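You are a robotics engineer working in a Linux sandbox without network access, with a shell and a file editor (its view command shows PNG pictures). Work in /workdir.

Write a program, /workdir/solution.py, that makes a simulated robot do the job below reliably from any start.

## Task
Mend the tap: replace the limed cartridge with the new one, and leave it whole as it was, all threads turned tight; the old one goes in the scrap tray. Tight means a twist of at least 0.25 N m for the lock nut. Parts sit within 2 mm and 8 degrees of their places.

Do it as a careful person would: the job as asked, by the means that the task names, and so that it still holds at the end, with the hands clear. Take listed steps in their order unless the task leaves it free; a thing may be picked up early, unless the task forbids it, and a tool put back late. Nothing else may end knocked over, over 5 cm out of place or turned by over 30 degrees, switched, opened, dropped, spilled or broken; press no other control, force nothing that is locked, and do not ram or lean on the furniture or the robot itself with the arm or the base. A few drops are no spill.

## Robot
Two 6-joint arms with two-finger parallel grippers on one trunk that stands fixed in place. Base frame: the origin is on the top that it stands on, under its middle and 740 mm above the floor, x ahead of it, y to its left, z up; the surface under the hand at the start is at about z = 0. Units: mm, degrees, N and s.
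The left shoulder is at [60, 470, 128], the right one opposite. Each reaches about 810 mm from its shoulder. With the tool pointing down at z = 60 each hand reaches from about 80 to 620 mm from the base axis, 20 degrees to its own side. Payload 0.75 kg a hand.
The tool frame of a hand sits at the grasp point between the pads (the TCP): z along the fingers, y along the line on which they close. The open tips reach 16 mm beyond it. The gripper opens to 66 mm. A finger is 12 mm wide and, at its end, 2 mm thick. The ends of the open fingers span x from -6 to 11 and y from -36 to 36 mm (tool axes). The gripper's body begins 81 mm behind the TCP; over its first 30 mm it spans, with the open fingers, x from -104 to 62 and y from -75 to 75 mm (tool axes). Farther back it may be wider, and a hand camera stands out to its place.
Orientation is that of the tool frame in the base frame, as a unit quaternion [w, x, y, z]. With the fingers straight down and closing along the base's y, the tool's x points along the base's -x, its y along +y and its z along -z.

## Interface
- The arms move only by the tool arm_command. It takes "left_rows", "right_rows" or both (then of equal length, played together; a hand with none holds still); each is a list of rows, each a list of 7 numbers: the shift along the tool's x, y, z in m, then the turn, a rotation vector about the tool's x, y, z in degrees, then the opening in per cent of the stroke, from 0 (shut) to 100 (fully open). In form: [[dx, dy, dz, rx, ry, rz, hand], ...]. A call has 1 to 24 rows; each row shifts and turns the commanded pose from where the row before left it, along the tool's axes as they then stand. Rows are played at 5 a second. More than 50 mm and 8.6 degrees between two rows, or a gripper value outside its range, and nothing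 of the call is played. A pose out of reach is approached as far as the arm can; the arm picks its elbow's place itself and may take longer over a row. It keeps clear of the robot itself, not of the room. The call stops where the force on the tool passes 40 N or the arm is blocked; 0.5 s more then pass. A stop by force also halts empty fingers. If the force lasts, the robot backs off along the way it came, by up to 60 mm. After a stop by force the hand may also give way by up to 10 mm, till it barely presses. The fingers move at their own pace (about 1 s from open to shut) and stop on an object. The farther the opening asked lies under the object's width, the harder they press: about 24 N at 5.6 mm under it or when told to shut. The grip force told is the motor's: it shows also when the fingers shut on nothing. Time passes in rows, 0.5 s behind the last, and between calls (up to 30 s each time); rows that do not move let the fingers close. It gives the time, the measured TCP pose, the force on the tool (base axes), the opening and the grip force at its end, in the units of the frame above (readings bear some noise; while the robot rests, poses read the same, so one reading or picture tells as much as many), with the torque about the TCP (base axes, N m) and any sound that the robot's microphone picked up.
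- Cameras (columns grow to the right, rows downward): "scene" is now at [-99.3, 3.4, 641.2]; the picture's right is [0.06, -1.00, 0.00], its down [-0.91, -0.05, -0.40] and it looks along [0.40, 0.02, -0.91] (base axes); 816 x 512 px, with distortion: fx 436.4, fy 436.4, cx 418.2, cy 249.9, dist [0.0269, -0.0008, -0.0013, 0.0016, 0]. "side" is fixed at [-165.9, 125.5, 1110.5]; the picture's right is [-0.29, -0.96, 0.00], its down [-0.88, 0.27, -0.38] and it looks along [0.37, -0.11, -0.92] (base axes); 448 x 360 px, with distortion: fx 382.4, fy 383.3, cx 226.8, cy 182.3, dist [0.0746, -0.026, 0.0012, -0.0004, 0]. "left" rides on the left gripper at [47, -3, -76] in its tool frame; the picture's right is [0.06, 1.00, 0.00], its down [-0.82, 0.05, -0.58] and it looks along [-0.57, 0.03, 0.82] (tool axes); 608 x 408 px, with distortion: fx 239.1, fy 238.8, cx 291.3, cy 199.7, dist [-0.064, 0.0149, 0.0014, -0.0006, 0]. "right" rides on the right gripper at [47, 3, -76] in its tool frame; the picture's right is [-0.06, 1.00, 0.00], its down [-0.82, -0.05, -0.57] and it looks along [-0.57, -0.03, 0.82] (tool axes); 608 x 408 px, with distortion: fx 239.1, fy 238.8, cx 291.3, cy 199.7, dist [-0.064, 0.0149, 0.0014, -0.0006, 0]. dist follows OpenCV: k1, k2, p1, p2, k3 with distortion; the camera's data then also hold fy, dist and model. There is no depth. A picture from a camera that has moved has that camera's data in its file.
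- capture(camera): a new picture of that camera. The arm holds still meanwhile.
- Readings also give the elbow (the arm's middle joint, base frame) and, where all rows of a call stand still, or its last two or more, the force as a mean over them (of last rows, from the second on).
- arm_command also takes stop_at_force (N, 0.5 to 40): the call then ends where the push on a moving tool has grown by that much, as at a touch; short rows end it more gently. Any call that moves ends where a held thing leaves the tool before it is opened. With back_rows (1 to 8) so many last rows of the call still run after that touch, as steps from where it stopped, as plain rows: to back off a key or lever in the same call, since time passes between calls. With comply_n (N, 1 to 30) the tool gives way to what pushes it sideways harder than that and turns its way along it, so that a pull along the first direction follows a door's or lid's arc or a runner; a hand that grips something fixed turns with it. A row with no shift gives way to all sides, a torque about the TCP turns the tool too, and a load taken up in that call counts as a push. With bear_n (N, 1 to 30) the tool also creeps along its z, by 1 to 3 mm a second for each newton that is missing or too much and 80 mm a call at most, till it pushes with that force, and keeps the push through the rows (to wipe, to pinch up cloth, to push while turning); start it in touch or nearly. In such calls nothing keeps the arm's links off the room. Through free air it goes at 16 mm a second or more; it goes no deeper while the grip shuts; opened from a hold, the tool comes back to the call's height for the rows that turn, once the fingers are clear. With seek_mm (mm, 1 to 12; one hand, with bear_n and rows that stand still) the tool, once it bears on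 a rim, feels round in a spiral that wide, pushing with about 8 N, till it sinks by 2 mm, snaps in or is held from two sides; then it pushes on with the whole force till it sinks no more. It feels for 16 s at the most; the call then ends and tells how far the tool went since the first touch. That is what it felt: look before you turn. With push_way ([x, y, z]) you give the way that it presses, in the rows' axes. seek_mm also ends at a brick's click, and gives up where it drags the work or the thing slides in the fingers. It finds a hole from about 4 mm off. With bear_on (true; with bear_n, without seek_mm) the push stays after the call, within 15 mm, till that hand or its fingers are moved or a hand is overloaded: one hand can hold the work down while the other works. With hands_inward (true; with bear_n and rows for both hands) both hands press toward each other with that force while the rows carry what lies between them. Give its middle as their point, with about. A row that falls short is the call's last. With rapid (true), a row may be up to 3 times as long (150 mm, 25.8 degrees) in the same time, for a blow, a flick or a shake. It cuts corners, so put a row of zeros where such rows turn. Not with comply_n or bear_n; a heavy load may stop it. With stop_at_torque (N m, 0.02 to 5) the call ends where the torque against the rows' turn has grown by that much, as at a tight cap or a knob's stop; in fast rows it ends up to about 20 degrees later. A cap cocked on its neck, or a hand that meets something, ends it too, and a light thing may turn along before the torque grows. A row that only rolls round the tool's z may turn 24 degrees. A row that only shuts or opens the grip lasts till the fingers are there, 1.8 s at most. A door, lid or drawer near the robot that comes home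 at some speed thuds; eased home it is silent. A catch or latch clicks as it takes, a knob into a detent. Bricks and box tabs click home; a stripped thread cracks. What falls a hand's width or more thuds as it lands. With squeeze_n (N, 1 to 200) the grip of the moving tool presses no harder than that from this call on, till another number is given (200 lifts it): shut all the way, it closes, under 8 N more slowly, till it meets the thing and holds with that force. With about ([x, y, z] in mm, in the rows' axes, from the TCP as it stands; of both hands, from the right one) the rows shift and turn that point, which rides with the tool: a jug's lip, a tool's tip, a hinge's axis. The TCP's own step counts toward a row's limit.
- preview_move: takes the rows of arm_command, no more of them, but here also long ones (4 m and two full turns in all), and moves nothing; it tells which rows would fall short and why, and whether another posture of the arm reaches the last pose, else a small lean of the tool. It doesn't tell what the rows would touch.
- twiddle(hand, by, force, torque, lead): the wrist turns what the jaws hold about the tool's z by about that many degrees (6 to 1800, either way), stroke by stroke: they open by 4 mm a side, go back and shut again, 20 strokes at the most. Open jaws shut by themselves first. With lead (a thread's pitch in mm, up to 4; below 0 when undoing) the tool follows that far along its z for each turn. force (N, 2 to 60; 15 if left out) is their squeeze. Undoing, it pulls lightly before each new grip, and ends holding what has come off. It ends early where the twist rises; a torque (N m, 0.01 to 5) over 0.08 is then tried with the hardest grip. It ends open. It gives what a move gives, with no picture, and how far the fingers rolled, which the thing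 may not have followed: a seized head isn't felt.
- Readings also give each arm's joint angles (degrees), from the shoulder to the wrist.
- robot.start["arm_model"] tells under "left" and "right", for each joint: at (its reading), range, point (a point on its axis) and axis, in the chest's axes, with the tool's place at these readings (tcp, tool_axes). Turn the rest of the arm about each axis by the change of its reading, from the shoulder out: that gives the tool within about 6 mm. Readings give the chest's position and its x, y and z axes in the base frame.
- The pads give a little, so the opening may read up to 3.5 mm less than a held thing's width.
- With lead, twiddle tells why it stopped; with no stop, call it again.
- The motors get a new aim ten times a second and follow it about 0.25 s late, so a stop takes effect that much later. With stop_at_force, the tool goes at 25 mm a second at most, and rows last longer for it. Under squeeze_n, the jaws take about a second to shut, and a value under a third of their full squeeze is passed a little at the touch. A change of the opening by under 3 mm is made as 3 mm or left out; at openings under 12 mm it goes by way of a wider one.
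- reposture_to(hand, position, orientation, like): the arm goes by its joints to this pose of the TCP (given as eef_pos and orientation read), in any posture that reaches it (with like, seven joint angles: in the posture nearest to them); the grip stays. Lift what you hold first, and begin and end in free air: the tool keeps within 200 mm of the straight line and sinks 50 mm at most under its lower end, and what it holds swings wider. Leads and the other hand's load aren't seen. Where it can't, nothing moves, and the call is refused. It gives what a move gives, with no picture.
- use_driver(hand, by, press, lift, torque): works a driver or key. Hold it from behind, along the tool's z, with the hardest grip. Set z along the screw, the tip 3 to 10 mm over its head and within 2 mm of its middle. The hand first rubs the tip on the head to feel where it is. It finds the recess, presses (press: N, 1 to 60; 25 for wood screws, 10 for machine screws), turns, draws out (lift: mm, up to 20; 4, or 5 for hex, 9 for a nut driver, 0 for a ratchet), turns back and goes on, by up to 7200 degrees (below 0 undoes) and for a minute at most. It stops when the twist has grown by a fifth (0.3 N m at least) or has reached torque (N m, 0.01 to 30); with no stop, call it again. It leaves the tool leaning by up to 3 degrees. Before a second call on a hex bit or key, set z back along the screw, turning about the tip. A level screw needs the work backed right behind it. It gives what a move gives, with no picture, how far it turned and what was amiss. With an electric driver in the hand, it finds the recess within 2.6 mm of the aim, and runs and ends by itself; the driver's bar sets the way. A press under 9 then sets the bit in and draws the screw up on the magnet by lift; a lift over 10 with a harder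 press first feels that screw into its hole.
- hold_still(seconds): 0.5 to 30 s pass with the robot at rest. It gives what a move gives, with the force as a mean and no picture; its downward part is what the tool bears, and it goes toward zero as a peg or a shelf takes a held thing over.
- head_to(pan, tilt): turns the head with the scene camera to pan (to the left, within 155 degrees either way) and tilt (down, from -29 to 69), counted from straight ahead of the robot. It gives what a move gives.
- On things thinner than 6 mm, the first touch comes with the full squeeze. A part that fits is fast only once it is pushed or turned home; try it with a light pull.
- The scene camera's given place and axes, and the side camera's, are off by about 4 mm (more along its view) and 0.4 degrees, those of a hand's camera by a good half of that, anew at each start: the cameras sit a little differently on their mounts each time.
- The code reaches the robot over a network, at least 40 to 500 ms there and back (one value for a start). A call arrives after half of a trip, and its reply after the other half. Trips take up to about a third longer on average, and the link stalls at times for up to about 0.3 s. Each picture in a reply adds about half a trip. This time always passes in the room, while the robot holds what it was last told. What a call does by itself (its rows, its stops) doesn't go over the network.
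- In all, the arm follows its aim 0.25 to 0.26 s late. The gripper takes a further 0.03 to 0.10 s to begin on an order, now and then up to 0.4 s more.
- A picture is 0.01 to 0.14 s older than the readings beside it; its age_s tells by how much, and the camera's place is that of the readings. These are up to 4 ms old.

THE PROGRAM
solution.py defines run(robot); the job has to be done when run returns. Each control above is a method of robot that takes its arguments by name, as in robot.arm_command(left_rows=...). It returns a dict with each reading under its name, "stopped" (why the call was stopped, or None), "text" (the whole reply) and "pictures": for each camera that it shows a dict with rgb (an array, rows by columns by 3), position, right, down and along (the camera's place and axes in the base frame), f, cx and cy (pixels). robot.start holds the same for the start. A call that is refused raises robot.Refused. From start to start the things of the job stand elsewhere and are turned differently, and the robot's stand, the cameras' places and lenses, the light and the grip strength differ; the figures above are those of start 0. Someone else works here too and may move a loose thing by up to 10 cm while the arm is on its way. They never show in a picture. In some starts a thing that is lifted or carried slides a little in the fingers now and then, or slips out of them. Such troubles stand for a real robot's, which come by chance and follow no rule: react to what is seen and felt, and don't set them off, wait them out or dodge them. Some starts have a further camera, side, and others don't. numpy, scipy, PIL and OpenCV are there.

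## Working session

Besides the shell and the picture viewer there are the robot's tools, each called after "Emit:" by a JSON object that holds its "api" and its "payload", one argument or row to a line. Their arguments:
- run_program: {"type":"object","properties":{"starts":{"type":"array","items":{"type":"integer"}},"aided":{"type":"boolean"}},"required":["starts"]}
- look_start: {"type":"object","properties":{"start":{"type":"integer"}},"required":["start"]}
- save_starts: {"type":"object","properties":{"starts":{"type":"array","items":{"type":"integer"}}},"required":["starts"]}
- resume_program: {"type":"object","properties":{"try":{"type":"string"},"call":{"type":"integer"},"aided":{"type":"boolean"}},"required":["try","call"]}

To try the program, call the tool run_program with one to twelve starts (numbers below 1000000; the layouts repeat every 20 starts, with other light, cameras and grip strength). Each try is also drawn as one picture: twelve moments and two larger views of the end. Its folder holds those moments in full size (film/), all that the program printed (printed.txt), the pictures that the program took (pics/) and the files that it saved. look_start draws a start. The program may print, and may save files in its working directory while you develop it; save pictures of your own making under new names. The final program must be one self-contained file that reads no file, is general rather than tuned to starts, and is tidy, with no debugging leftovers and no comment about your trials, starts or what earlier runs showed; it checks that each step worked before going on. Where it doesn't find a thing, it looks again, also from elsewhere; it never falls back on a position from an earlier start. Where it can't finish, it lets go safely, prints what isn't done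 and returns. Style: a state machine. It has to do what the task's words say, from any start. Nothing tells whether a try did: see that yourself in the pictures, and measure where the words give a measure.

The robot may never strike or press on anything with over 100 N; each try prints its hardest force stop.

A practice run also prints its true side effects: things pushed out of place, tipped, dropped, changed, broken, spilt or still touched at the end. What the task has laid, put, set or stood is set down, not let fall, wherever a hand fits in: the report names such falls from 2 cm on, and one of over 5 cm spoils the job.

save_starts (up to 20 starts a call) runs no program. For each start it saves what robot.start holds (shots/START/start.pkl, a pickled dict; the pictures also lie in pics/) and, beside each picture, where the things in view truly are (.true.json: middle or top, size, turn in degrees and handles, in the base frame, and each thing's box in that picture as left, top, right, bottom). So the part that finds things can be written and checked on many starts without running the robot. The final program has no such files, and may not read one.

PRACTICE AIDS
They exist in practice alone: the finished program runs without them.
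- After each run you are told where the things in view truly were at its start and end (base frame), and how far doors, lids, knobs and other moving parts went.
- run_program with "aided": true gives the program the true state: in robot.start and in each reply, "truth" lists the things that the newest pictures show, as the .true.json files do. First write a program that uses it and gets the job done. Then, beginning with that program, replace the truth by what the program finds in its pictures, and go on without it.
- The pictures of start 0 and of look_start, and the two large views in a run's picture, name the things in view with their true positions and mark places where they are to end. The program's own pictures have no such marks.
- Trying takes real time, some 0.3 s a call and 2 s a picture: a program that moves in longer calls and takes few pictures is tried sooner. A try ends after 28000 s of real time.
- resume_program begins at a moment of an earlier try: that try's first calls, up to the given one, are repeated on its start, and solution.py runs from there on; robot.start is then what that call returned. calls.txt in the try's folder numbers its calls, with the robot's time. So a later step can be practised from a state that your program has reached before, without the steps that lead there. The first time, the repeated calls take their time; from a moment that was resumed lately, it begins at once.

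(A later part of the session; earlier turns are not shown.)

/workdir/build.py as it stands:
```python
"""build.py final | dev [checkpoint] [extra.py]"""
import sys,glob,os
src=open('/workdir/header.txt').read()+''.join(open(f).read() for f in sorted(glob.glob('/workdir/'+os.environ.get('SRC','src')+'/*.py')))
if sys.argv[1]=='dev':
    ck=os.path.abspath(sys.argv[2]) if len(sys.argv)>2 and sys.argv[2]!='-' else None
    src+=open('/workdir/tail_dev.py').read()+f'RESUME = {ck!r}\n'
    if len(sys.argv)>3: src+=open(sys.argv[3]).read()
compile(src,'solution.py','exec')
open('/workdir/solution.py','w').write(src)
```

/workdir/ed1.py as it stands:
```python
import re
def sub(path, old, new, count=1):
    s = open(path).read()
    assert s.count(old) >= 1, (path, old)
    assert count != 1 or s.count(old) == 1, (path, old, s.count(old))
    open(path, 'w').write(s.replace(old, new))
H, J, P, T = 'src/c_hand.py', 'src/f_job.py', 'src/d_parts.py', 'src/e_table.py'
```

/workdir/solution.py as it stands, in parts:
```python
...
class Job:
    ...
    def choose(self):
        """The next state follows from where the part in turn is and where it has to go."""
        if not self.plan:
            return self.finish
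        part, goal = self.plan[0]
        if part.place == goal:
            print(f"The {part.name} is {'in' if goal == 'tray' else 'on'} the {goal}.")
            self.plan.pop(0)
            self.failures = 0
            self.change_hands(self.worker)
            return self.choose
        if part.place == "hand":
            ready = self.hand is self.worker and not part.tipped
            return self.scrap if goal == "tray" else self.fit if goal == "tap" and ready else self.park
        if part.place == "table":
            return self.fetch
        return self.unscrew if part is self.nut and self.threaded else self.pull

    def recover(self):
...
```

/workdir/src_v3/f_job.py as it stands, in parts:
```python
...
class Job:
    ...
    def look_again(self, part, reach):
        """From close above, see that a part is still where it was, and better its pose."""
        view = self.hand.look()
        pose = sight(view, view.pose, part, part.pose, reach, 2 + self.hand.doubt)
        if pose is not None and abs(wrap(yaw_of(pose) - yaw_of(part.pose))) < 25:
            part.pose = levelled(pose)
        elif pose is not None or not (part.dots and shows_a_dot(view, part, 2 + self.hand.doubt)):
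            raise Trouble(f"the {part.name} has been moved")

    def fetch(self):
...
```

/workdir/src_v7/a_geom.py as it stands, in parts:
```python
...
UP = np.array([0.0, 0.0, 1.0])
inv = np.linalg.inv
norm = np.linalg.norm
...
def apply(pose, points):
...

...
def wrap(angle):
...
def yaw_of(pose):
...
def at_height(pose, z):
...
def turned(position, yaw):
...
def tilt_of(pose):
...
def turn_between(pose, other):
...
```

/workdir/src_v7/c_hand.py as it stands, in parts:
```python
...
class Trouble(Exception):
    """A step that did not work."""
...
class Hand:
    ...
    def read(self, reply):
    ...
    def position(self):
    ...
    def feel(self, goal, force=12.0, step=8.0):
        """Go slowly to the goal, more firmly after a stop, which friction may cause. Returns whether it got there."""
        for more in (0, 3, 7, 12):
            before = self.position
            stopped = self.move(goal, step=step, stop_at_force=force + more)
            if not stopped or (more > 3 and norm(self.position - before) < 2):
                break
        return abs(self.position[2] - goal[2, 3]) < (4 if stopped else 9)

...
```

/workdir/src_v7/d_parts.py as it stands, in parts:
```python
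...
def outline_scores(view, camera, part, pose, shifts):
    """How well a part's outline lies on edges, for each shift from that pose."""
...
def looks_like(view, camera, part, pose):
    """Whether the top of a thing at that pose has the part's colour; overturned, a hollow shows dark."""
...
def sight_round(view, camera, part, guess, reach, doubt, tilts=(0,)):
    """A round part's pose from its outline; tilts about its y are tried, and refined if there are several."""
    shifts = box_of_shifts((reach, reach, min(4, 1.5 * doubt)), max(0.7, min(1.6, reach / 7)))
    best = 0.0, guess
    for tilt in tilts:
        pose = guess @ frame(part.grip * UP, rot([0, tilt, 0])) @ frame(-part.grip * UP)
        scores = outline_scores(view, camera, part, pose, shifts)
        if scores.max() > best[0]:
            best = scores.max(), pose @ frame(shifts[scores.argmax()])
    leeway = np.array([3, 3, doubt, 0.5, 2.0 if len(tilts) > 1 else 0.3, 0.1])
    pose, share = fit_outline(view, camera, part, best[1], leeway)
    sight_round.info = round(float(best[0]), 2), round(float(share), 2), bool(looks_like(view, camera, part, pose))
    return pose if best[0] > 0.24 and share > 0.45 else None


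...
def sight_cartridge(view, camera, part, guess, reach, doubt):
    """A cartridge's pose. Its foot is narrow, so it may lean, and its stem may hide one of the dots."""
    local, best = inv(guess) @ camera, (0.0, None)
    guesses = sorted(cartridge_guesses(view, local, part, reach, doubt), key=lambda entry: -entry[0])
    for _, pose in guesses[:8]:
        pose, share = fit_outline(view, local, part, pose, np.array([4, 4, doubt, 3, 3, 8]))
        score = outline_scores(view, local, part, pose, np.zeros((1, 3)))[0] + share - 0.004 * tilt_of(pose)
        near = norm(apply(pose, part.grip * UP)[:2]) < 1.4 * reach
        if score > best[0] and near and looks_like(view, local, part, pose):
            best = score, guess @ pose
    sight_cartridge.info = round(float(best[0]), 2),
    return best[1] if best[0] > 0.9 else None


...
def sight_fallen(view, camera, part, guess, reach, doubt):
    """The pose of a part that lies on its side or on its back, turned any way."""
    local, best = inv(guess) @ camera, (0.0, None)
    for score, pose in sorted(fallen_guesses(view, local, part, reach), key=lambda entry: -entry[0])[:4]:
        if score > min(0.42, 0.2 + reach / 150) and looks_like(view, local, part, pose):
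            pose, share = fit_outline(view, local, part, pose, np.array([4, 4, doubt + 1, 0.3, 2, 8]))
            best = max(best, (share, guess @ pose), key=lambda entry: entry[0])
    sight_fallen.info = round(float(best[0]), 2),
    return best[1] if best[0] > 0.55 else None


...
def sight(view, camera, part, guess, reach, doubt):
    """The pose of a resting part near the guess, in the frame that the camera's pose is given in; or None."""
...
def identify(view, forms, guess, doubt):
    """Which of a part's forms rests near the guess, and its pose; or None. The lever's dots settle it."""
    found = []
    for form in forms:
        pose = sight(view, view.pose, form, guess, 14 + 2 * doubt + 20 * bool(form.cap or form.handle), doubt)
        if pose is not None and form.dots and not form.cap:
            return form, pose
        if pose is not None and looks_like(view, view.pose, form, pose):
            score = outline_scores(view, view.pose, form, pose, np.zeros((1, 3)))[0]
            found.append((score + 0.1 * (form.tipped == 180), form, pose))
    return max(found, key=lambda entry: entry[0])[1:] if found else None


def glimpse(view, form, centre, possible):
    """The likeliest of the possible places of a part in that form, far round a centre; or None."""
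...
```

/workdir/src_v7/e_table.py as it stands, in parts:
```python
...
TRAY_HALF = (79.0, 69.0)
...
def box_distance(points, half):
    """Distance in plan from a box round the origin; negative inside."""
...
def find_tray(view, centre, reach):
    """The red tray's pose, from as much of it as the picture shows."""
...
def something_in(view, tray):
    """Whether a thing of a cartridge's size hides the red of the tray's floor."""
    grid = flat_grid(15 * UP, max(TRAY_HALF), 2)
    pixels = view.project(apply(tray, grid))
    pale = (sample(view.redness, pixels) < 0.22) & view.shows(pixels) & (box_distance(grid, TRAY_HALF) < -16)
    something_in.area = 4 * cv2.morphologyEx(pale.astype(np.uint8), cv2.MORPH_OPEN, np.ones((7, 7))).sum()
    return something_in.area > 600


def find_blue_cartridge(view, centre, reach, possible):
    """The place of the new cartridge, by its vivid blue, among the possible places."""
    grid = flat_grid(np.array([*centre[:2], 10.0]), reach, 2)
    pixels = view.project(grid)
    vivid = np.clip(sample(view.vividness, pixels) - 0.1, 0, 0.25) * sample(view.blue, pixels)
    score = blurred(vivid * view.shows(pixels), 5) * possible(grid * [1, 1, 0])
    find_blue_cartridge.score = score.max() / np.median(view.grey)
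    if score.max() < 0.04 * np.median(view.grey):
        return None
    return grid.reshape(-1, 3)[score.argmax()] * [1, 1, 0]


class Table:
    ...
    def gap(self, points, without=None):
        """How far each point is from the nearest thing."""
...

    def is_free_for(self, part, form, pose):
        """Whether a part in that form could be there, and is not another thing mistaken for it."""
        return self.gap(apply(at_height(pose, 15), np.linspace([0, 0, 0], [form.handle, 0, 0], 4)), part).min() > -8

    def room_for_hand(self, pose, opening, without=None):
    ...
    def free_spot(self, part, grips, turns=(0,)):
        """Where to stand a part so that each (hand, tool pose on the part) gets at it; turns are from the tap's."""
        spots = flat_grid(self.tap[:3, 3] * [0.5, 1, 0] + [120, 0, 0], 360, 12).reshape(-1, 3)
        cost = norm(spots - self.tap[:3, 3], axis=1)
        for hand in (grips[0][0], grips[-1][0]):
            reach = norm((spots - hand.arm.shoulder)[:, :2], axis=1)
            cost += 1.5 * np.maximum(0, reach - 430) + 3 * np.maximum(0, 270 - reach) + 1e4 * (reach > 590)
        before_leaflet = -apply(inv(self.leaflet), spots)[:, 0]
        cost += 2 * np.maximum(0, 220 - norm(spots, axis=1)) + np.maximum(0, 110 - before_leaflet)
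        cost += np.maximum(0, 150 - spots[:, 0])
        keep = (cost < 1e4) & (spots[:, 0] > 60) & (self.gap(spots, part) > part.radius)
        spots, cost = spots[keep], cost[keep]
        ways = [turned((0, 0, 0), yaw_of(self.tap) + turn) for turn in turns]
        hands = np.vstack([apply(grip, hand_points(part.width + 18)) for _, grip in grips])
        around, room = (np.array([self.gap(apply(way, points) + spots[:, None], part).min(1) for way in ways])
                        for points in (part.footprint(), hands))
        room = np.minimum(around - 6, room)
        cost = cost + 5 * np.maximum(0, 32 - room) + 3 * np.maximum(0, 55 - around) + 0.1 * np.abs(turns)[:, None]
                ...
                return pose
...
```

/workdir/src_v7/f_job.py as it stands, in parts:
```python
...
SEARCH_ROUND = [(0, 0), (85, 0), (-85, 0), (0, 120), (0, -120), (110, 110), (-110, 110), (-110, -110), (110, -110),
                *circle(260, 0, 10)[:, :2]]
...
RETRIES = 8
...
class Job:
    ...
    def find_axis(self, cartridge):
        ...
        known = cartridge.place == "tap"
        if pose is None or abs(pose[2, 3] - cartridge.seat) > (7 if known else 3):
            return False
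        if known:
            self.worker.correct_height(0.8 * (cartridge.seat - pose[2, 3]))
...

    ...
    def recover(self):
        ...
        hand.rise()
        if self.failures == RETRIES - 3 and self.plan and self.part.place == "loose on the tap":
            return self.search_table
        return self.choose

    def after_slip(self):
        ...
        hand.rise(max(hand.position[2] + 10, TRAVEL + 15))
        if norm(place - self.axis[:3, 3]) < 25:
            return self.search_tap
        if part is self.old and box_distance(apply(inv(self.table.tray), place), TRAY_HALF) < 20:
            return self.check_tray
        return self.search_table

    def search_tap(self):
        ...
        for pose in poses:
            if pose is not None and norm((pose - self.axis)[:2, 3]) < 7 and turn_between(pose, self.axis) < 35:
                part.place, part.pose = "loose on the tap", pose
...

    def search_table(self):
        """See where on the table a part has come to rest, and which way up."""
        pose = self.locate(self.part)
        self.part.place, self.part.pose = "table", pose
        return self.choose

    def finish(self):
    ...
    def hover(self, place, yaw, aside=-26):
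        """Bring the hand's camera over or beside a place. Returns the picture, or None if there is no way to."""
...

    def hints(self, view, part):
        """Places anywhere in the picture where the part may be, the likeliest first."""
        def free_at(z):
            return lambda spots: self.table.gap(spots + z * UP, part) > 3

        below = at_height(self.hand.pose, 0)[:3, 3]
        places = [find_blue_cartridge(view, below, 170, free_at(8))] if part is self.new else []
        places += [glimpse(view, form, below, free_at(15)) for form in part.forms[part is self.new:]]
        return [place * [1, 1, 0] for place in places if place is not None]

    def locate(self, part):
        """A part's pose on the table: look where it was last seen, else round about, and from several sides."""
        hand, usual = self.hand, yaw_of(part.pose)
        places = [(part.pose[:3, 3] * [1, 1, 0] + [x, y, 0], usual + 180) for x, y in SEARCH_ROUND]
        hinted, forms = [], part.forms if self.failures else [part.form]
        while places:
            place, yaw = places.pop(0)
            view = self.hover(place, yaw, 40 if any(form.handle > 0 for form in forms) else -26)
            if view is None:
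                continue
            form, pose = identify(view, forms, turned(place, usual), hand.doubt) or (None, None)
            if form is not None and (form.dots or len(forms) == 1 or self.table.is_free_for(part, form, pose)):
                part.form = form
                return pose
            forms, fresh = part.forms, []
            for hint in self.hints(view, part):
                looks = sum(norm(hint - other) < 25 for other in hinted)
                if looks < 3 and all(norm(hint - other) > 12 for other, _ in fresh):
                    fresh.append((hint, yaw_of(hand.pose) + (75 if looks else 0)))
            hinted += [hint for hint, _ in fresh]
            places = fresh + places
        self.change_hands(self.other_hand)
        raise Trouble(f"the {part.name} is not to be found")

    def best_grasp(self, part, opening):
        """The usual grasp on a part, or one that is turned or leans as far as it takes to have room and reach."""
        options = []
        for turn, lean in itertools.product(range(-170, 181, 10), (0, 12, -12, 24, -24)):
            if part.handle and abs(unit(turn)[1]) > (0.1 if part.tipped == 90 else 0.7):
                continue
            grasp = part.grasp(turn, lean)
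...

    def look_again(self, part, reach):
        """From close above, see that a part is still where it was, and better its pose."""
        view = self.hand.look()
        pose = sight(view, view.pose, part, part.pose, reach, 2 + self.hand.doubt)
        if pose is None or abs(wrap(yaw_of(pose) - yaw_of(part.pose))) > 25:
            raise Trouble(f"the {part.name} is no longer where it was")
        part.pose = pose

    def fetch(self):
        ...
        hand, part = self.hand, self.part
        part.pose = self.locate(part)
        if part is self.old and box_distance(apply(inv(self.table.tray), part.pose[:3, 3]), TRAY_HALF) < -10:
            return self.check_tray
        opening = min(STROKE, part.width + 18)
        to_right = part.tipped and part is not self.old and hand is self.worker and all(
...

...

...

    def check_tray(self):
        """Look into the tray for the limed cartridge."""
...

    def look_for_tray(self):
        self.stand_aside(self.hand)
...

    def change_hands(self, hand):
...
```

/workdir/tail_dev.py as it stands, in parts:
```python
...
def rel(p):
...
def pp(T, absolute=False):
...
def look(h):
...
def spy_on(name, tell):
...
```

```bash
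cd /workdir && cat > ed2.py <<'E'
from ed1 import *
# bounds of the search
sub(T, '''    def is_free_for(self, part, form, pose):
        """Whether a part in that form could be there, and is not another thing mistaken for it."""
        return self.gap(apply(at_height(pose, 15), np.linspace([0, 0, 0], [form.handle, 0, 0], 4)), part).min() > -8
''', '''    def is_near(self, places):
        """Which places are on the part of the table that the work is done on; what stands beyond it is not known."""
        local = apply(inv(self.tap), places)
        return (norm(local[..., :2], axis=-1) < 400) & (local[..., 0] < 230)

    def is_free_for(self, part, form, pose):
        """Whether a part in that form could be there, and is not another thing mistaken for it."""
        spine = apply(at_height(pose, 15), np.linspace([0, 0, 0], [form.handle, 0, 0], 4))
        return self.is_near(spine[0]) and self.gap(spine, part).min() > -8
''')
sub(T, "keep = (cost < 1e4) & (spots[:, 0] > 60) & (self.gap(spots, part) > part.radius)",
       "keep = (cost < 1e4) & (spots[:, 0] > 60) & self.is_near(spots) & (self.gap(spots, part) > part.radius)")
sub(T, '''    something_in.area = 4 * cv2.morphologyEx(pale.astype(np.uint8), cv2.MORPH_OPEN, np.ones((7, 7))).sum()
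    return something_in.area > 600''', '''    return cv2.morphologyEx(pale.astype(np.uint8), cv2.MORPH_OPEN, np.ones((7, 7))).sum() > 150''')
sub(T, "    find_blue_cartridge.score = score.max() / np.median(view.grey)\n", "")
# feel
sub(H, '''        for more in (0, 3, 7, 12):
            before = self.position''', '''        way = np.sign(goal[2, 3] - self.position[2])
        for more in (0, 3, 7, 12):
            before = self.position''')
sub(H, "return abs(self.position[2] - goal[2, 3]) < (4 if stopped else 9)", "return way * (goal[2, 3] - self.position[2]) < (4 if stopped else 9)")
# sights
sub(P, "    sight_round.info = round(float(best[0]), 2), round(float(share), 2), bool(looks_like(view, camera, part, pose))\n", "")
sub(P, "    sight_cartridge.info = round(float(best[0]), 2),\n", "")
sub(P, '''            best = max(best, (share, guess @ pose), key=lambda entry: entry[0])
    sight_fallen.info = round(float(best[0]), 2),
    return best[1] if best[0] > 0.55 else None''', '''            if share > 0.55 and share + score > best[0]:
                best = share + score, guess @ pose
    return best[1]''')
sub(P, '''    """Which of a part's forms rests near the guess, and its pose; or None. The lever's dots settle it."""
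    found = []
    for form in forms:
        pose = sight(view, view.pose, form, guess, 14 + 2 * doubt + 20 * bool(form.cap or form.handle), doubt)
        if pose is not None and form.dots and not form.cap:
            return form, pose
        if pose is not None and looks_like(view, view.pose, form, pose):
            score = outline_scores(view, view.pose, form, pose, np.zeros((1, 3)))[0]
            found.append((score + 0.1 * (form.tipped == 180), form, pose))
    return max(found, key=lambda entry: entry[0])[1:] if found else None
''', '''    """Which of a part's forms rests near the guess, and its pose; or None twice. The lever's dots settle it."""
    found = [(0.0, None, None)]
    for form in forms:
        by_dots = form.dots and not form.cap
        reach = 150 if by_dots and len(forms) > 1 else 14 + 2 * doubt + 20 * bool(form.cap or form.handle)
        pose = sight(view, view.pose, form, guess, reach, doubt)
        if pose is not None and by_dots:
            return form, pose
        if pose is not None and looks_like(view, view.pose, form, pose):
            score = outline_scores(view, view.pose, form, pose, np.zeros((1, 3)))[0]
            found.append((score + 0.1 * (form.tipped == 180), form, pose))
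    return max(found, key=lambda entry: entry[0])[1:]


def agree(form, pose, other, doubt):
    """Whether two sightings of a part show it at the same place, and turned the same way."""
    return norm(apply(pose - other, form.height / 2 * UP)[:2]) < 4 + doubt and turn_between(pose, other) < 20
''')
# job
sub(J, '''        if pose is None or abs(pose[2, 3] - cartridge.seat) > (7 if known else 3):
            return False
''', '''        if pose is None or norm((pose - self.axis)[:2, 3]) > 7 or abs(pose[2, 3] - cartridge.seat) > 3 + 4 * known:
            return False
''')
sub(J, '''        if norm(place - self.axis[:3, 3]) < 25:
            return self.search_tap
        if part is self.old and box_distance(apply(inv(self.table.tray), place), TRAY_HALF) < 20:
            return self.check_tray
        return self.search_table
''', '''        return self.search_tap if norm(place - self.axis[:3, 3]) < 25 else self.search_table
''')
sub(J, "norm((pose - self.axis)[:2, 3]) < 7 and turn_between(pose, self.axis) < 35:", "norm((pose - self.axis)[:2, 3]) < 7 and tilt_of(pose) < 35:")
sub(J, '''        """See where on the table a part has come to rest, and which way up."""
        pose = self.locate(self.part)
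        self.part.place, self.part.pose = "table", pose
        return self.choose
''', '''        """See where on the table a part has come to rest, and which way up. The limed one may be in the tray."""
        part = self.part
        if part is self.old and self.in_tray():
            part.place = "tray"
        else:
            part.pose, part.place = self.locate(part, part.forms), "table"
        return self.choose
''')
sub(J, '''        if self.failures == RETRIES - 3 and self.plan and self.part.place == "loose on the tap":
            return self.search_table
        return self.choose
''', '''        in_doubt = {"table": self.failures > 1, "loose on the tap": self.failures == RETRIES - 3}
        return self.search_table if self.plan and in_doubt.get(self.part.place) else self.choose
''')
s = open(J).read()
a, b = s.index("    def hints(self"), s.index("    def best_grasp(")
s = s[:a] + '''    def hints(self, view, part):
        """Places anywhere in the picture where the part may be, the likeliest first."""
        def free_at(z):
            return lambda spots: (self.table.gap(spots + z * UP, part) > 3) & self.table.is_near(spots)

        below = at_height(self.hand.pose, 0)[:3, 3]
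        places = [find_blue_cartridge(view, below, 170, free_at(8))] if part is self.new else []
        places += [glimpse(view, form, below, free_at(15)) for form in part.forms[part is self.new:]]
        return [place for place in places if place is not None]

    def locate(self, part, forms):
        """A part's pose on the table, in one of these forms where it was last seen, else in any form round about.

        Where there is a choice of forms, two views have to agree.
        """
        hand, usual, expected = self.hand, yaw_of(part.pose), len(forms) == 1
        places, looked, seen = [part.pose[:3, 3] + [x, y, 0] for x, y in SEARCH_ROUND], [], []
        while places:
            place = places.pop(0) * [1, 1, 0]
            if sum(norm(place - other) < 25 for other in looked) > 2 or not self.table.is_near(place):
                continue
            yaw = usual + (180, 250, 110)[len(looked) % 3]
            view = self.hover(place, yaw, 40 if any(form.handle > 0 for form in forms) else -26)
            looked.append(place)
            if view is None:
                continue
            form, pose = identify(view, forms, turned(place, usual), hand.doubt)
            if form is not None and expected:
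                return pose
            if form is not None and self.table.is_free_for(part, form, pose):
                if any(form is same and agree(form, pose, other, hand.doubt) for same, other in seen):
                    part.form = form
                    return pose
                seen.append((form, pose))
                places = [pose[:3, 3], *self.hints(view, part), *places]
            else:
                places = self.hints(view, part) + places
            forms, expected = part.forms, False
        self.change_hands(self.other_hand)
        raise Trouble(f"the {part.name} is not to be found")

''' + s[b:]
open(J, 'w').write(s)
sub(J, '''        if pose is None or abs(wrap(yaw_of(pose) - yaw_of(part.pose))) > 25:
            raise Trouble(f"the {part.name} is no longer where it was")
        part.pose = pose
''', '''        if pose is not None and abs(wrap(yaw_of(pose) - yaw_of(part.pose))) < 25:
            part.pose = pose
        elif not part.pieces:
            raise Trouble(f"the {part.name} is no longer where it was")
''')
sub(J, '''        """From close above, see that a part is still where it was, and better its pose."""''',
       '''        """From close above, better a part's pose. One that stands has to be seen; one that lies may be too near."""''')
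sub(J, '''        part.pose = self.locate(part)
        if part is self.old and box_distance(apply(inv(self.table.tray), part.pose[:3, 3]), TRAY_HALF) < -10:
            return self.check_tray
''', '''        part.pose = self.locate(part, [part.form])
''')
sub(J, '''        part.pose = self.locate(part)
        if part.tipped:''', '''        part.pose = self.locate(part, part.forms)
        if part.tipped:''')
s = open(J).read()
a, b = s.index("    def check_tray(self"), s.index("    def look_for_tray(")
s = s[:a] + '''    def in_tray(self):
        """Look into the tray for the limed cartridge."""
        hand, table = self.hand, self.table
        for _ in range(2):
            view = self.hover(table.tray[:3, 3], yaw_of(hand.pose)) or hand.look()
            tray = find_tray(view, table.tray[:3, 3], 130)
            if tray is not None:
                table.tray = tray
                return something_in(view, tray)
            self.look_for_tray()
        return False

    def check_tray(self):
        if not self.in_tray():
            raise Trouble("the limed cartridge is not in the tray")
        self.old.place = "tray"
        return self.choose

''' + s[b:]
open(J, 'w').write(s)
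E
python3 ed2.py && cat tail_dev.py
```

```text
# ================================================================ development harness
import pickle, time, traceback, os
np.set_printoptions(suppress=True, linewidth=220, precision=2)
_out = None
def log(*a):
    global _out
    if _out is None: _out = open('out.txt', 'w')
    print(*a, file=_out, flush=True)
USUAL = ('stopped','text','time','truth','pictures','chest position','chest axes','head pan, tilt','arm_model')
class Spy:
    def __init__(s, r, n=0): s.r = r; s.n = n; s.start = r.start; s.Refused = r.Refused; s.truth = {}; s.last = r.start
    def __getattr__(s, k):
        f = getattr(s.r, k)
        def g(**a):
            s.n += 1; r = f(**a); s.last = r
            for t in r.get('truth') or []: s.truth[t['name']] = t
            return r
        return g
JOB = None
Part.__setstate__ = lambda s, d: s.__dict__.update(d)
def rel(p):
    return p if JOB is None or JOB.axis is None else p - JOB.axis[:3, 3]
def pp(T, absolute=False):
    if T is None: return None
    return f"{(T[:3,3] if absolute else rel(T[:3,3])).round(1)}{np.degrees(T[:2,2]).round(1)} y{yaw_of(T):.1f}".replace('  ',' ').replace('  ',' ').replace('[ ','[').replace(' ]',']')
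_send = Hand.send
def send(h, rows, **o):
    try:
        return _send(h, rows, **o)
    finally:
        ex = {k: v for k, v in h.reply.items() if k not in USUAL and not k.startswith(('left_', 'right_')) and 'joints allow' not in k}
        oo = ' '.join(f"{k.replace('stop_at_','s')}={v:g}" for k, v in o.items() if np.isscalar(v))
        log(f" [{h.robot.n}] {h.side[0]}{len(rows)} {oo} {pp(h.pose)} F={h.force.round(0).astype(int)} Mz={h.moment[2]} w={h.width}", (h.reply['stopped'] or '').replace('stopped in ','STOP ')[:60], str(ex or '')[:200])
Hand.send = send
_look = Hand.look
def look(h):
    v = _look(h); r = h.robot.last; pic = r['pictures'][h.side]; n = h.robot.n
    pickle.dump(dict(pic=pic, pose=v.pose, tool=h.pose, mount=h.mount, q=h.q, width=h.width, truth=r.get('truth'), axis=JOB.axis, side=h.side), open(f'snap_{n:03d}.pkl', 'wb'))
    cv2.imwrite(f'snap_{n:03d}.png', pic['rgb'][:, :, ::-1]); v.n = n
    log(f"  [{n}] LOOK", *[f"{t['name']}={rel(np.array(t.get('centre', t.get('top')))).round(1)}/{t.get('yaw')}/t{t.get('tilt')}" for t in r.get('truth') or [] if JOB.plan and t['name'].replace('tap ', '') == JOB.part.name.replace('new ', '')])
    return v
Hand.look = look
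def spy_on(name, tell):
    f = globals()[name]
    def g(*a, **k):
        r = f(*a, **k); log('     ', name, tell(f, a, k, r))
        if name.startswith('sight_') and hasattr(a[0], 'n'):
            with open('sights.pkl', 'ab') as o: pickle.dump((name, a[0].n, a[1], (a[2].name, a[2].tipped), a[3:], k, r), o)
        return r
    globals()[name] = g
spy_on('sight_dots', lambda f, a, k, r: f"{a[2].name}: {pp(r, a[1] is not a[0].pose)}")
spy_on('sight_round', lambda f, a, k, r: f"{a[2].name}: {pp(r, a[1] is not a[0].pose)} {getattr(sight_round, 'info', '')}")
spy_on('sight_cartridge', lambda f, a, k, r: f"{a[2].name}: {pp(r, a[1] is not a[0].pose)} {getattr(sight_cartridge, 'info', '')}")
spy_on('sight_fallen', lambda f, a, k, r: f"{a[2].name}: {pp(r, a[1] is not a[0].pose)} {getattr(sight_fallen, 'info', '')}")
spy_on('identify', lambda f, a, k, r: r and f"tipped {r[0].tipped}")
spy_on('something_in', lambda f, a, k, r: f"{r} {getattr(something_in, 'area', '')}")
spy_on('find_tray', lambda f, a, k, r: pp(r))
spy_on('find_blue_cartridge', lambda f, a, k, r: f"{None if r is None else rel(r)} {getattr(find_blue_cartridge, 'score', '')}")
spy_on("calibrate", lambda f, a, k, r: f"{len(a[1])} {r[0]:.2f} {pp(r[3], True)} off={r[1]}")
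def checkpoint(job):
    spy = job.robot
    job.robot = None; job.__dict__.pop('look_round', None)
    for h in job.hands: h.robot = None
    scene, job.scene = job.scene, None
    pickle.dump((spy.n, job), open(f'ck_{spy.n:03d}.pkl', 'wb'))
    job.robot, job.scene = spy, scene
    for h in job.hands: h.robot = spy
def traced(name):
    f = getattr(Job, name)
    def g(job, *a):
        log(f"== {name} {job.part.name if job.plan else ''} (call {job.robot.n}, t={job.hand.reply['time']:.0f})")
        if name in CHECKPOINTS and job.plan: job.resume_at = name; checkpoint(job)
        try:
            return f(job, *a)
        except Exception as e:
            log('!! TROUBLE', type(e).__name__, e)
            if not isinstance(e, Trouble): log(traceback.format_exc())
            raise
    setattr(Job, name, g)
CHECKPOINTS = ('recover', 'pull', 'unscrew', 'fetch', 'scrap', 'fit', 'tighten', 'turn_over', 'search_table')
for name in CHECKPOINTS + ('park', 'after_slip', 'search_tap', 'check_tray', 'inspect', 'look_round', 'survey', 'finish', 'give_up'):
    if hasattr(Job, name): traced(name)
Job.g = lambda s: None
class Loader(pickle.Unpickler):
    def find_class(s, m, n):
        return globals()[n] if n in ('Job', 'Hand', 'Part', 'Form', 'Table', 'Kinematics', 'View') else super().find_class(m, n)
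def run(robot):
    global JOB
    import sys, types
    if __name__ not in sys.modules or not hasattr(sys.modules[__name__], 'Job'):
        m = types.ModuleType(__name__); m.__dict__.update(globals()); sys.modules[__name__] = m
    if RESUME:
        n, JOB = Loader(open(RESUME, 'rb')).load(); JOB.robot = Spy(robot, n)
        for h in JOB.hands: h.robot = JOB.robot
        for a, b in zip(JOB.parts, tap_parts()):
            a.form, a.forms, a.seat, a.catch = b.forms[a.forms.index(a.form)], b.forms, b.seat, b.catch
        JOB.look_round = getattr(JOB, JOB.resume_at)
        EXTRA(JOB)
    else:
        JOB = Job(Spy(robot))
    JOB.run()
def EXTRA(job): pass
```

```bash
cd /workdir && python3 - <<'E'
from ed1 import *
sub(J, '''            return self.fetch
        return self.unscrew if''', '''            return self.fetch
        self.change_hands(self.worker)
        return self.unscrew if''')
sub('tail_dev.py', '''r and f"tipped {r[0].tipped}")''', '''r[0] and f"tipped {r[0].tipped} {pp(r[1])}")''')
sub('tail_dev.py', '''spy_on('something_in',''', '''spy_on('glimpse', lambda f, a, k, r: f"{a[1].tipped} {None if r is None else rel(r).round()}")
spy_on('something_in',''')
E
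python3 build.py dev - x_any.py && python3 -c "import ast;ast.parse(open('solution.py').read())" && python3 -m pyflakes solution.py 2>&1 | head
```

```text
python3.13: No module named pyflakes
```

Emit:
{"api": "run_program", "payload": {
  "starts": [21,22,24,25,26,27,28,29,31,32],
  "aided": true
}}

```text
start 21: the program ran to its end; ended at 1371 s after 689 calls; force stops 0; side effects: none; picture: runs/054_start21/film.png
truly, at the start (base frame, mm): cartridge middle [276.0, 255.0, 40.0], turned -128.0 degrees; dome cover middle [238.0, 120.0, 95.0], turned -90.0 degrees; tap lever middle [204.0, 120.0, 132.0], turned -90.0 degrees; scrap tray top [247.0, -105.0, 4.0], turned -116.0 degrees; toilet roll middle [418.0, -500.0, 49.0], turned -11.0 degrees; leaflet middle [469.0, 132.0, 133.0], turned -85.0 degrees; airer arm middle [498.0, -220.0, 6.0], turned 6.0 degrees
truly, at the end (base frame, mm): cartridge middle [238.0, 120.0, 93.0], turned -94.0 degrees; dome cover middle [237.0, 120.0, 95.0], turned 110.0 degrees; tap lever middle [204.0, 120.0, 133.0], turned -91.0 degrees; limed cartridge middle [248.0, -103.0, 22.0], turned -91.0 degrees; scrap tray top [247.0, -105.0, 4.0], turned -116.0 degrees; toilet roll middle [418.0, -500.0, 49.0], turned -11.0 degrees; airer arm middle [498.0, -220.0, 6.0], turned 6.0 degrees; leaflet middle [469.0, 132.0, 133.0], turned -85.0 degrees
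The lever is on the table.
The dome cover is on the table.
The lock nut is on the table.
The pressure ring is on the table.
Setback: dropped ('limed cartridge', 'tray') at [-26. -29. 186.].
The limed cartridge is in the tray.
Setback: dropped ('new cartridge', 'tap') at [ 38. 133. 115.].
The new cartridge is on the tap.
The pressure ring is on the tap.
The lock nut is on the tap.
Setback: dropped ('dome cover', 'tap') at [-50. 120. 162.].
Setback: the dome cover is no longer where it was.
Setback: the dome cover has yet to be stood up.
The dome cover is on the tap.
The lever is on the tap.
The tap is mended.

start 22: the program ran to its end; ended at 3465 s after 1547 calls; force stops 0; side effects: none; picture: runs/054_start22/film.png
truly, at the start (base frame, mm): cartridge middle [270.0, 116.0, 40.0], turned -53.0 degrees; dome cover middle [388.0, 70.0, 95.0], turned -90.0 degrees; tap lever middle [354.0, 70.0, 132.0], turned -90.0 degrees; scrap tray top [255.0, -80.0, 4.0], turned -121.0 degrees; scrap tray middle [255.0, -80.0, 15.0], turned -121.0 degrees; leaflet middle [635.0, 14.0, 133.0], turned -91.0 degrees
truly, at the end (base frame, mm): cartridge middle [388.0, 70.0, 93.0], turned -94.0 degrees; dome cover middle [388.0, 70.0, 95.0], turned -90.0 degrees; tap lever middle [516.0, 338.0, 18.0], turned -138.0 degrees; limed cartridge middle [261.0, -85.0, 44.0], turned -90.0 degrees; scrap tray top [257.0, -86.0, 4.0], turned -121.0 degrees; toilet roll middle [568.0, -550.0, 49.0], turned -11.0 degrees
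The lever is on the table.
Setback: the dome cover slipped.
The dome cover is on the table.
The lock nut is on the table.
Setback: dropped ('pressure ring', 'table') at [ -2.   0. 128.].
The pressure ring is on the table.
The limed cartridge is in the tray.
The new cartridge is on the tap.
The pressure ring is on the tap.
The lock nut is on the tap.
Setback: dropped ('dome cover', 'tap') at [-135.  183.   83.].
The dome cover is on the tap.
Setback: dropped ('lever', 'tap') at [ 32. 169. 148.].
Setback: something is in the way to the lever.
Setback: the lever is not to be found.
Setback: the lever is not to be found.
Setback: the lever is not to be found.
Setback: the lever is not to be found.
Setback: the lever is not to be found.
Setback: the lever is not to be found.
Setback: the lever is not to be found.
Not done: lever to the tap.

start 24: the program ran to its end; ended at 1237 s after 637 calls; force stops 0; side effects: none; picture: runs/054_start24/film.png
truly, at the start (base frame, mm): cartridge middle [414.0, 127.0, 40.0], turned 58.0 degrees; dome cover middle [338.0, 20.0, 95.0], turned -90.0 degrees; tap lever middle [304.0, 20.0, 132.0], turned -90.0 degrees; scrap tray top [236.0, -158.0, 4.0], turned -121.0 degrees; scrap tray middle [236.0, -158.0, 15.0], turned -121.0 degrees; leaflet middle [606.0, 2.0, 133.0], turned -101.0 degrees
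truly, at the end (base frame, mm): cartridge middle [338.0, 20.0, 93.0], turned -92.0 degrees; dome cover middle [337.0, 20.0, 95.0], turned -89.0 degrees; tap lever middle [304.0, 21.0, 132.0], turned -92.0 degrees; limed cartridge middle [241.0, -167.0, 44.0], turned -87.0 degrees; scrap tray top [236.0, -158.0, 4.0], turned -121.0 degrees; toilet roll middle [518.0, -600.0, 49.0], turned -11.0 degrees; scrap tray middle [236.0, -158.0, 15.0], turned -121.0 degrees; airer arm middle [598.0, -320.0, 6.0], turned 6.0 degrees
Setback: dropped ('lever', 'table') at [-61. 144. 137.].
The lever is on the table.
The dome cover is on the table.
The lock nut is on the table.
Setback: dropped ('pressure ring', 'table') at [ 68. 253. 182.].
The pressure ring is on the table.
The limed cartridge is in the tray.
The new cartridge is on the tap.
The pressure ring is on the tap.
Setback: the lock nut is no longer where it was.
Setback: the lock nut slipped.
Setback: the lock nut does not come off.
The lock nut is on the tap.
The dome cover is on the tap.
Setback: dropped ('lever', 'tap') at [-37. 277. 111.].
The lever is on the tap.
The tap is mended.

start 25: the program ran to its end; ended at 2291 s after 976 calls; force stops 0; side effects: none; picture: runs/054_start25/film.png
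truly, at the start (base frame, mm): cartridge middle [145.0, 218.0, 40.0], turned 123.0 degrees; dome cover middle [238.0, 170.0, 95.0], turned -90.0 degrees; tap lever middle [204.0, 170.0, 132.0], turned -90.0 degrees; scrap tray top [151.0, -110.0, 4.0], turned -93.0 degrees; toilet roll middle [418.0, -450.0, 49.0], turned -11.0 degrees; leaflet middle [468.0, 186.0, 133.0], turned -97.0 degrees
truly, at the end (base frame, mm): cartridge middle [180.0, 385.0, 18.0], turned 79.0 degrees; pressure ring middle [290.0, 48.0, 5.0], turned -93.0 degrees; dome cover middle [216.0, 38.0, 19.0], turned -90.0 degrees; tap lever middle [286.0, 250.0, 15.0], turned 177.0 degrees; lock nut middle [326.0, 361.0, 15.0], turned -35.0 degrees; limed cartridge middle [152.0, -110.0, 44.0], turned -61.0 degrees; scrap tray top [151.0, -110.0, 4.0], turned -93.0 degrees; toilet roll middle [418.0, -450.0, 49.0], turned -11.0 degrees; leaflet middle [468.0, 186.0, 133.0], turned -97.0 degrees
Setback: the lever slipped.
The lever is on the table.
The dome cover is on the table.
The lock nut is on the table.
Setback: dropped ('pressure ring', 'table') at [ -3.   0. 139.].
The pressure ring is on the table.
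Setback: the fingers missed the limed cartridge.
The limed cartridge is in the tray.
Setback: dropped ('new cartridge', 'tap') at [-95.  88. 161.].
Setback: the new cartridge is not to be found.
Setback: the new cartridge is not to be found.
Setback: the new cartridge is not to be found.
Setback: the new cartridge is not to be found.
Setback: the new cartridge is not to be found.
Setback: the new cartridge is not to be found.
Setback: the new cartridge is not to be found.
Setback: the new cartridge is not to be found.
Not done: new cartridge to the tap, pressure ring to the tap, lock nut to the tap, dome cover to the tap, lever to the tap.

start 26: the program ran to its end; ended at 901 s after 536 calls; force stops 0; side effects: none; picture: runs/054_start26/film.png
truly, at the start (base frame, mm): cartridge middle [94.0, 196.0, 40.0], turned -95.0 degrees; dome cover middle [188.0, 70.0, 95.0], turned -90.0 degrees; tap lever middle [154.0, 70.0, 132.0], turned -90.0 degrees; scrap tray top [91.0, -208.0, 4.0], turned -79.0 degrees; toilet roll middle [368.0, -550.0, 49.0], turned -11.0 degrees; leaflet middle [424.0, -1.0, 133.0], turned -81.0 degrees; airer arm middle [448.0, -270.0, 6.0], turned 6.0 degrees
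truly, at the end (base frame, mm): cartridge middle [188.0, 70.0, 93.0], turned -94.0 degrees; dome cover middle [188.0, 70.0, 95.0], turned -90.0 degrees; tap lever middle [154.0, 70.0, 133.0], turned -91.0 degrees; limed cartridge middle [101.0, -205.0, 44.0], turned -95.0 degrees; scrap tray top [91.0, -208.0, 4.0], turned -79.0 degrees; toilet roll middle [368.0, -550.0, 49.0], turned -11.0 degrees; airer arm middle [448.0, -270.0, 6.0], turned 6.0 degrees; scrap tray middle [91.0, -208.0, 15.0], turned -79.0 degrees
The lever is on the table.
The dome cover is on the table.
Setback: dropped ('lock nut', 'table') at [ -1.  -0. 184.].
The lock nut is on the table.
The pressure ring is on the table.
Setback: dropped ('limed cartridge', 'tray') at [ -1.   0. 157.].
The limed cartridge is in the tray.
The new cartridge is on the tap.
The pressure ring is on the tap.
Setback: dropped ('lock nut', 'tap') at [  26. -147.  134.].
The lock nut is on the tap.
The dome cover is on the tap.
The lever is on the tap.
The tap is mended.

start 27: the program ran to its end; ended at 883 s after 506 calls; force stops 0; side effects: mx ring on the floor; picture: runs/054_start27/film.png
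truly, at the start (base frame, mm): cartridge middle [195.0, 272.0, 40.0], turned -146.0 degrees; dome cover middle [288.0, 120.0, 95.0], turned -90.0 degrees; tap lever middle [254.0, 120.0, 132.0], turned -90.0 degrees; scrap tray top [219.0, -97.0, 4.0], turned -109.0 degrees; toilet roll middle [468.0, -500.0, 49.0], turned -11.0 degrees; leaflet middle [523.0, 124.0, 133.0], turned -98.0 degrees
truly, at the end (base frame, mm): cartridge middle [288.0, 120.0, 93.0], turned -90.0 degrees; dome cover middle [334.0, 373.0, 19.0], turned -90.0 degrees; tap lever middle [337.0, 264.0, 17.0], turned -89.0 degrees; lock nut middle [59.0, 204.0, 15.0], turned -39.0 degrees; limed cartridge middle [222.0, -95.0, 44.0], turned -90.0 degrees; scrap tray top [219.0, -97.0, 4.0], turned -109.0 degrees; toilet roll middle [468.0, -500.0, 49.0], turned -11.0 degrees; airer arm middle [548.0, -220.0, 6.0], turned 6.0 degrees
The lever is on the table.
The dome cover is on the table.
Setback: dropped ('lock nut', 'table') at [ -2.   2. 154.].
The lock nut is on the table.
The pressure ring is on the table.
The limed cartridge is in the tray.
The new cartridge is on the tap.
Setback: dropped ('pressure ring', 'tap') at [ -1.   2. 183.].
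Setback: the fingers missed the pressure ring.
Setback: the fingers missed the pressure ring.
Setback: the fingers missed the pressure ring.
Setback: the fingers missed the pressure ring.
Setback: the pressure ring is not to be found.
Setback: the fingers missed the pressure ring.
Setback: the fingers missed the pressure ring.
Setback: the fingers missed the pressure ring.
Not done: pressure ring to the tap, lock nut to the tap, dome cover to the tap, lever to the tap.

start 28: the program ran to its end; ended at 916 s after 534 calls; force stops 0; side effects: none; picture: runs/054_start28/film.png
truly, at the start (base frame, mm): cartridge middle [293.0, 163.0, 40.0], turned 29.0 degrees; dome cover middle [188.0, 70.0, 95.0], turned -90.0 degrees; tap lever middle [154.0, 70.0, 132.0], turned -90.0 degrees; scrap tray top [21.0, -180.0, 4.0], turned -129.0 degrees; leaflet middle [443.0, 102.0, 133.0], turned -90.0 degrees; airer arm middle [448.0, -270.0, 6.0], turned 6.0 degrees; scrap tray middle [21.0, -180.0, 15.0], turned -129.0 degrees
truly, at the end (base frame, mm): cartridge middle [188.0, 70.0, 93.0], turned -92.0 degrees; dome cover middle [187.0, 70.0, 95.0], turned -91.0 degrees; tap lever middle [154.0, 71.0, 132.0], turned -92.0 degrees; limed cartridge middle [16.0, -157.0, 44.0], turned -87.0 degrees; scrap tray top [21.0, -180.0, 4.0], turned -129.0 degrees; toilet roll middle [368.0, -550.0, 49.0], turned -11.0 degrees; airer arm middle [448.0, -270.0, 6.0], turned 6.0 degrees; leaflet middle [443.0, 102.0, 133.0], turned -90.0 degrees
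The lever is on the table.
The dome cover is on the table.
The lock nut is on the table.
The pressure ring is on the table.
Setback: dropped ('limed cartridge', 'tray') at [ -2.  -1. 157.].
The limed cartridge is in the tray.
Setback: dropped ('new cartridge', 'tap') at [ 71.  62. 182.].
The new cartridge is on the tap.
Setback: dropped ('pressure ring', 'tap') at [  3.  56. 179.].
The pressure ring is on the tap.
The lock nut is on the tap.
The dome cover is on the tap.
The lever is on the tap.
The tap is mended.

start 29: the program ran to its end; ended at 2018 s after 936 calls; force stops 0; side effects: none; picture: runs/054_start29/film.png
truly, at the start (base frame, mm): cartridge middle [340.0, 116.0, 40.0], turned 75.0 degrees; dome cover middle [238.0, 170.0, 95.0], turned -90.0 degrees; tap lever middle [204.0, 170.0, 132.0], turned -90.0 degrees; scrap tray top [231.0, -19.0, 4.0], turned -109.0 degrees; toilet roll middle [418.0, -450.0, 49.0], turned -11.0 degrees; leaflet middle [529.0, 116.0, 133.0], turned -87.0 degrees
truly, at the end (base frame, mm): cartridge middle [238.0, 170.0, 93.0], turned -90.0 degrees; pressure ring middle [387.0, 210.0, 18.0], turned -165.0 degrees; dome cover middle [385.0, 374.0, 19.0], turned -91.0 degrees; tap lever middle [291.0, 315.0, 17.0], turned -91.0 degrees; lock nut middle [70.0, 220.0, 15.0], turned -36.0 degrees; limed cartridge middle [232.0, -18.0, 44.0], turned -90.0 degrees; scrap tray top [231.0, -19.0, 4.0], turned -109.0 degrees; toilet roll middle [418.0, -450.0, 49.0], turned -11.0 degrees
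The lever is on the table.
The dome cover is on the table.
Setback: the lock nut slipped.
The lock nut is on the table.
The pressure ring is on the table.
Setback: the limed cartridge slipped.
The limed cartridge is in the tray.
Setback: dropped ('new cartridge', 'tap') at [103. -54.  88.].
Setback: the new cartridge has to be taken anew.
The new cartridge is on the tap.
Setback: dropped ('pressure ring', 'tap') at [145.  49. 179.].
Setback: the pressure ring is not to be found.
Setback: the pressure ring is not to be found.
Setback: the pressure ring is not to be found.
Setback: the pressure ring is not to be found.
Setback: the pressure ring is not to be found.
Setback: the pressure ring is not to be found.
Setback: the pressure ring is not to be found.
Setback: the pressure ring is not to be found.
Not done: pressure ring to the tap, lock nut to the tap, dome cover to the tap, lever to the tap.

start 31: the program ran to its end; ended at 1163 s after 645 calls; force stops 0; side effects: none; picture: runs/054_start31/film.png
truly, at the start (base frame, mm): cartridge middle [344.0, 105.0, 40.0], turned -157.0 degrees; dome cover middle [338.0, 20.0, 95.0], turned -90.0 degrees; tap lever middle [304.0, 20.0, 132.0], turned -90.0 degrees; scrap tray top [277.0, -183.0, 4.0], turned -122.0 degrees; scrap tray middle [277.0, -183.0, 15.0], turned -122.0 degrees; leaflet middle [545.0, 4.0, 133.0], turned -72.0 degrees
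truly, at the end (base frame, mm): cartridge middle [338.0, 20.0, 93.0], turned -91.0 degrees; dome cover middle [339.0, 20.0, 95.0], turned -89.0 degrees; tap lever middle [304.0, 20.0, 132.0], turned -91.0 degrees; limed cartridge middle [284.0, -173.0, 44.0], turned -89.0 degrees; scrap tray top [277.0, -183.0, 4.0], turned -122.0 degrees; toilet roll middle [518.0, -600.0, 49.0], turned -11.0 degrees; scrap tray middle [277.0, -183.0, 15.0], turned -122.0 degrees; airer arm middle [598.0, -320.0, 6.0], turned 6.0 degrees
The lever is on the table.
The dome cover is on the table.
The lock nut is on the table.
The pressure ring is on the table.
The limed cartridge is in the tray.
Setback: dropped ('new cartridge', 'tap') at [  4.  87. 177.].
The new cartridge is on the tap.
The pressure ring is on the tap.
The lock nut is on the tap.
Setback: dropped ('dome cover', 'tap') at [-74. 217. 103.].
The dome cover is on the tap.
Setback: dropped ('lever', 'tap') at [ -2.  -2. 184.].
Setback: the lever slipped.
The lever is on the tap.
The tap is mended.

start 32: the program ran to its end; ended at 1251 s after 677 calls; force stops 0; side effects: none; picture: runs/054_start32/film.png
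truly, at the start (base frame, mm): cartridge middle [82.0, 215.0, 40.0], turned 89.0 degrees; dome cover middle [238.0, 120.0, 95.0], turned -90.0 degrees; tap lever middle [204.0, 120.0, 132.0], turned -90.0 degrees; scrap tray top [168.0, -110.0, 4.0], turned -97.0 degrees; toilet roll middle [418.0, -500.0, 49.0], turned -11.0 degrees; leaflet middle [507.0, 131.0, 133.0], turned -102.0 degrees; airer arm middle [498.0, -220.0, 6.0], turned 6.0 degrees
truly, at the end (base frame, mm): cartridge middle [238.0, 120.0, 93.0], turned -94.0 degrees; dome cover middle [237.0, 120.0, 95.0], turned -90.0 degrees; tap lever middle [204.0, 120.0, 133.0], turned -90.0 degrees; limed cartridge middle [174.0, -117.0, 21.0], turned -95.0 degrees; scrap tray top [167.0, -119.0, 4.0], turned -98.0 degrees; toilet roll middle [418.0, -500.0, 49.0], turned -11.0 degrees; airer arm middle [498.0, -220.0, 6.0], turned 6.0 degrees; leaflet middle [507.0, 131.0, 133.0], turned -102.0 degrees
The lever is on the table.
The dome cover is on the table.
The lock nut is on the table.
The pressure ring is on the table.
Setback: dropped ('limed cartridge', 'tray') at [ -11. -108.  186.].
Setback: the tray is not to be found.
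Setback: the hand was stopped on its way.
The limed cartridge is in the tray.
Setback: dropped ('new cartridge', 'tap') at [-136.   82.  182.].
Setback: the new cartridge has yet to be stood up.
The new cartridge is on the tap.
The pressure ring is on the tap.
The lock nut is on the tap.
The dome cover is on the tap.
Setback: dropped ('lever', 'tap') at [ 40. 144.  83.].
The lever is on the tap.
The tap is mended.
```

```bash
cd /workdir; for s in 22 24 25 29 31; do echo "## $s"; grep -a -B4 'TROUBLE Slip the' runs/054_start$s/out.txt | sed 's/  */ /g;s/{.*//' | cut -c1-170; done
```

```text
## 22
 [59] LOOK dome cover=[ -1.2 0.2 173. ]/-90.0/t0
 sight_round dome cover: [1.4 0.2 30.6][-0. 0.1] y180.0 
 [60] l12 [-135.4 180.9 185.7][0.1 -0.8] y-179.7 F=[ 2 -3 1] Mz=0.09 w=52.8 
 [61] l13 sforce=12 [-134.9 182.5 67.2][0. -0.] y179.9 F=[1 0 1] Mz=0.01 w=13.6 STOP row 11 (left hand): the held thing left the tool; the c 
!! TROUBLE Slip the dome cover slipped
## 24
 [395] l23 bear_n=1.8 [-8.2 0.2 109.2][0.4 -0.2] y178.7 F=[ 5 -9 -1] Mz=-0.23 w=47.2 
 [396] l2 [-8.3 0. 109.2][0.8 0.] y178.9 F=[ 3 -6 4] Mz=-0.14 w=47.2 
 [397] l2 [-8.2 0. 109.1][0.8 0.] y178.8 F=[ 5 -11 9] Mz=-0.06 w=47.2 
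 [398] l8 [-10.5 5.1 154.4][-1.2 3.3] y179.4 F=[-4 4 -2] Mz=-0.02 w=0.0 STOP row 8 (left hand): the held thing left the tool; the co 
!! TROUBLE Slip the lock nut slipped
## 25
 [30] l2 [-1.7 0.5 136.3][-0.4 0.2] y-179.4 F=[-1 -1 2] Mz=-0.04 w=61.0 
 [31] l1 opening=0 [-1.3 0.6 136.2][-0.2 0.2] y-179.4 F=[ 3 -2 2] Mz=-0.04 w=43.0 
 [32] l6 sforce=16 [-2.7 2.5 157.9][-0.4 0.5] y-179.4 F=[ 0 0 -4] Mz=-0.08 w=43.0 
 [33] l3 [-2.6 2.2 183.4][-0.2 0.2] y-179.3 F=[ 2 -3 2] Mz=0.01 w=0.0 STOP row 3 (left hand): the held thing left the tool; the co 
!! TROUBLE Slip the lever slipped
## 29
 [114] l2 [-1.8 0.4 105.6][0.4 0.3] y179.8 F=[ 0 0 -3] Mz=0.05 w=64.5 
 [115] l1 opening=0 [-1.6 0.5 105.7][0.5 0.3] y179.7 F=[-1 0 1] Mz=0.0 w=46.8 
 [116] l4 sforce=16 [-3.5 3.2 116.6][0. 1.1] y179.6 F=[ 0 0 -3] Mz=-0.01 w=46.8 
 [117] l7 [-3.1 2.3 183.7][0.1 0.8] y179.4 F=[0 1 1] Mz=0.03 w=0.0 STOP row 7 (left hand): the held thing left the tool; the co 
!! TROUBLE Slip the lock nut slipped
--
 [170] l2 [-2.2 -0.9 120.][0.3 0.1] y179.6 F=[0 0 2] Mz=0.07 w=40.8 
 [171] l2 [-2.8 0. 118.4][0.2 0.4] y179.3 F=[ 0 -1 3] Mz=0.05 w=40.8 
 [172] l1 opening=0 [-3.7 0. 118.4][-0.1 0.3] y179.3 F=[-1 0 0] Mz=0.07 w=22.5 
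 [173] l9 sforce=16 [-3.7 1. 157.6][-0.3 0.8] y179.2 F=[1 1 1] Mz=0.01 w=0.0 STOP row 9 (left hand): the held thing left the tool; the co 
!! TROUBLE Slip the limed cartridge slipped
## 31
 [592] l2 [-25.2 174.4 21.9][0. 0.] y161.8 F=[ 0 -1 2] Mz=0.03 w=61.0 
 [593] l2 [-25.5 174.5 20.7][0.1 -0.1] y161.7 F=[ 1 -1 2] Mz=0.02 w=61.0 
 [594] l1 opening=0 [-25.3 174.4 20.6][0.1 -0.1] y161.6 F=[ 1 -1 0] Mz=0.01 w=42.9 
 [595] l17 [-26.5 175.9 100.4][0.1 -0.1] y161.7 F=[-1 2 0] Mz=0.0 w=0.0 STOP row 10 (left hand): the held thing left the tool; the c 
!! TROUBLE Slip the lever slipped
```

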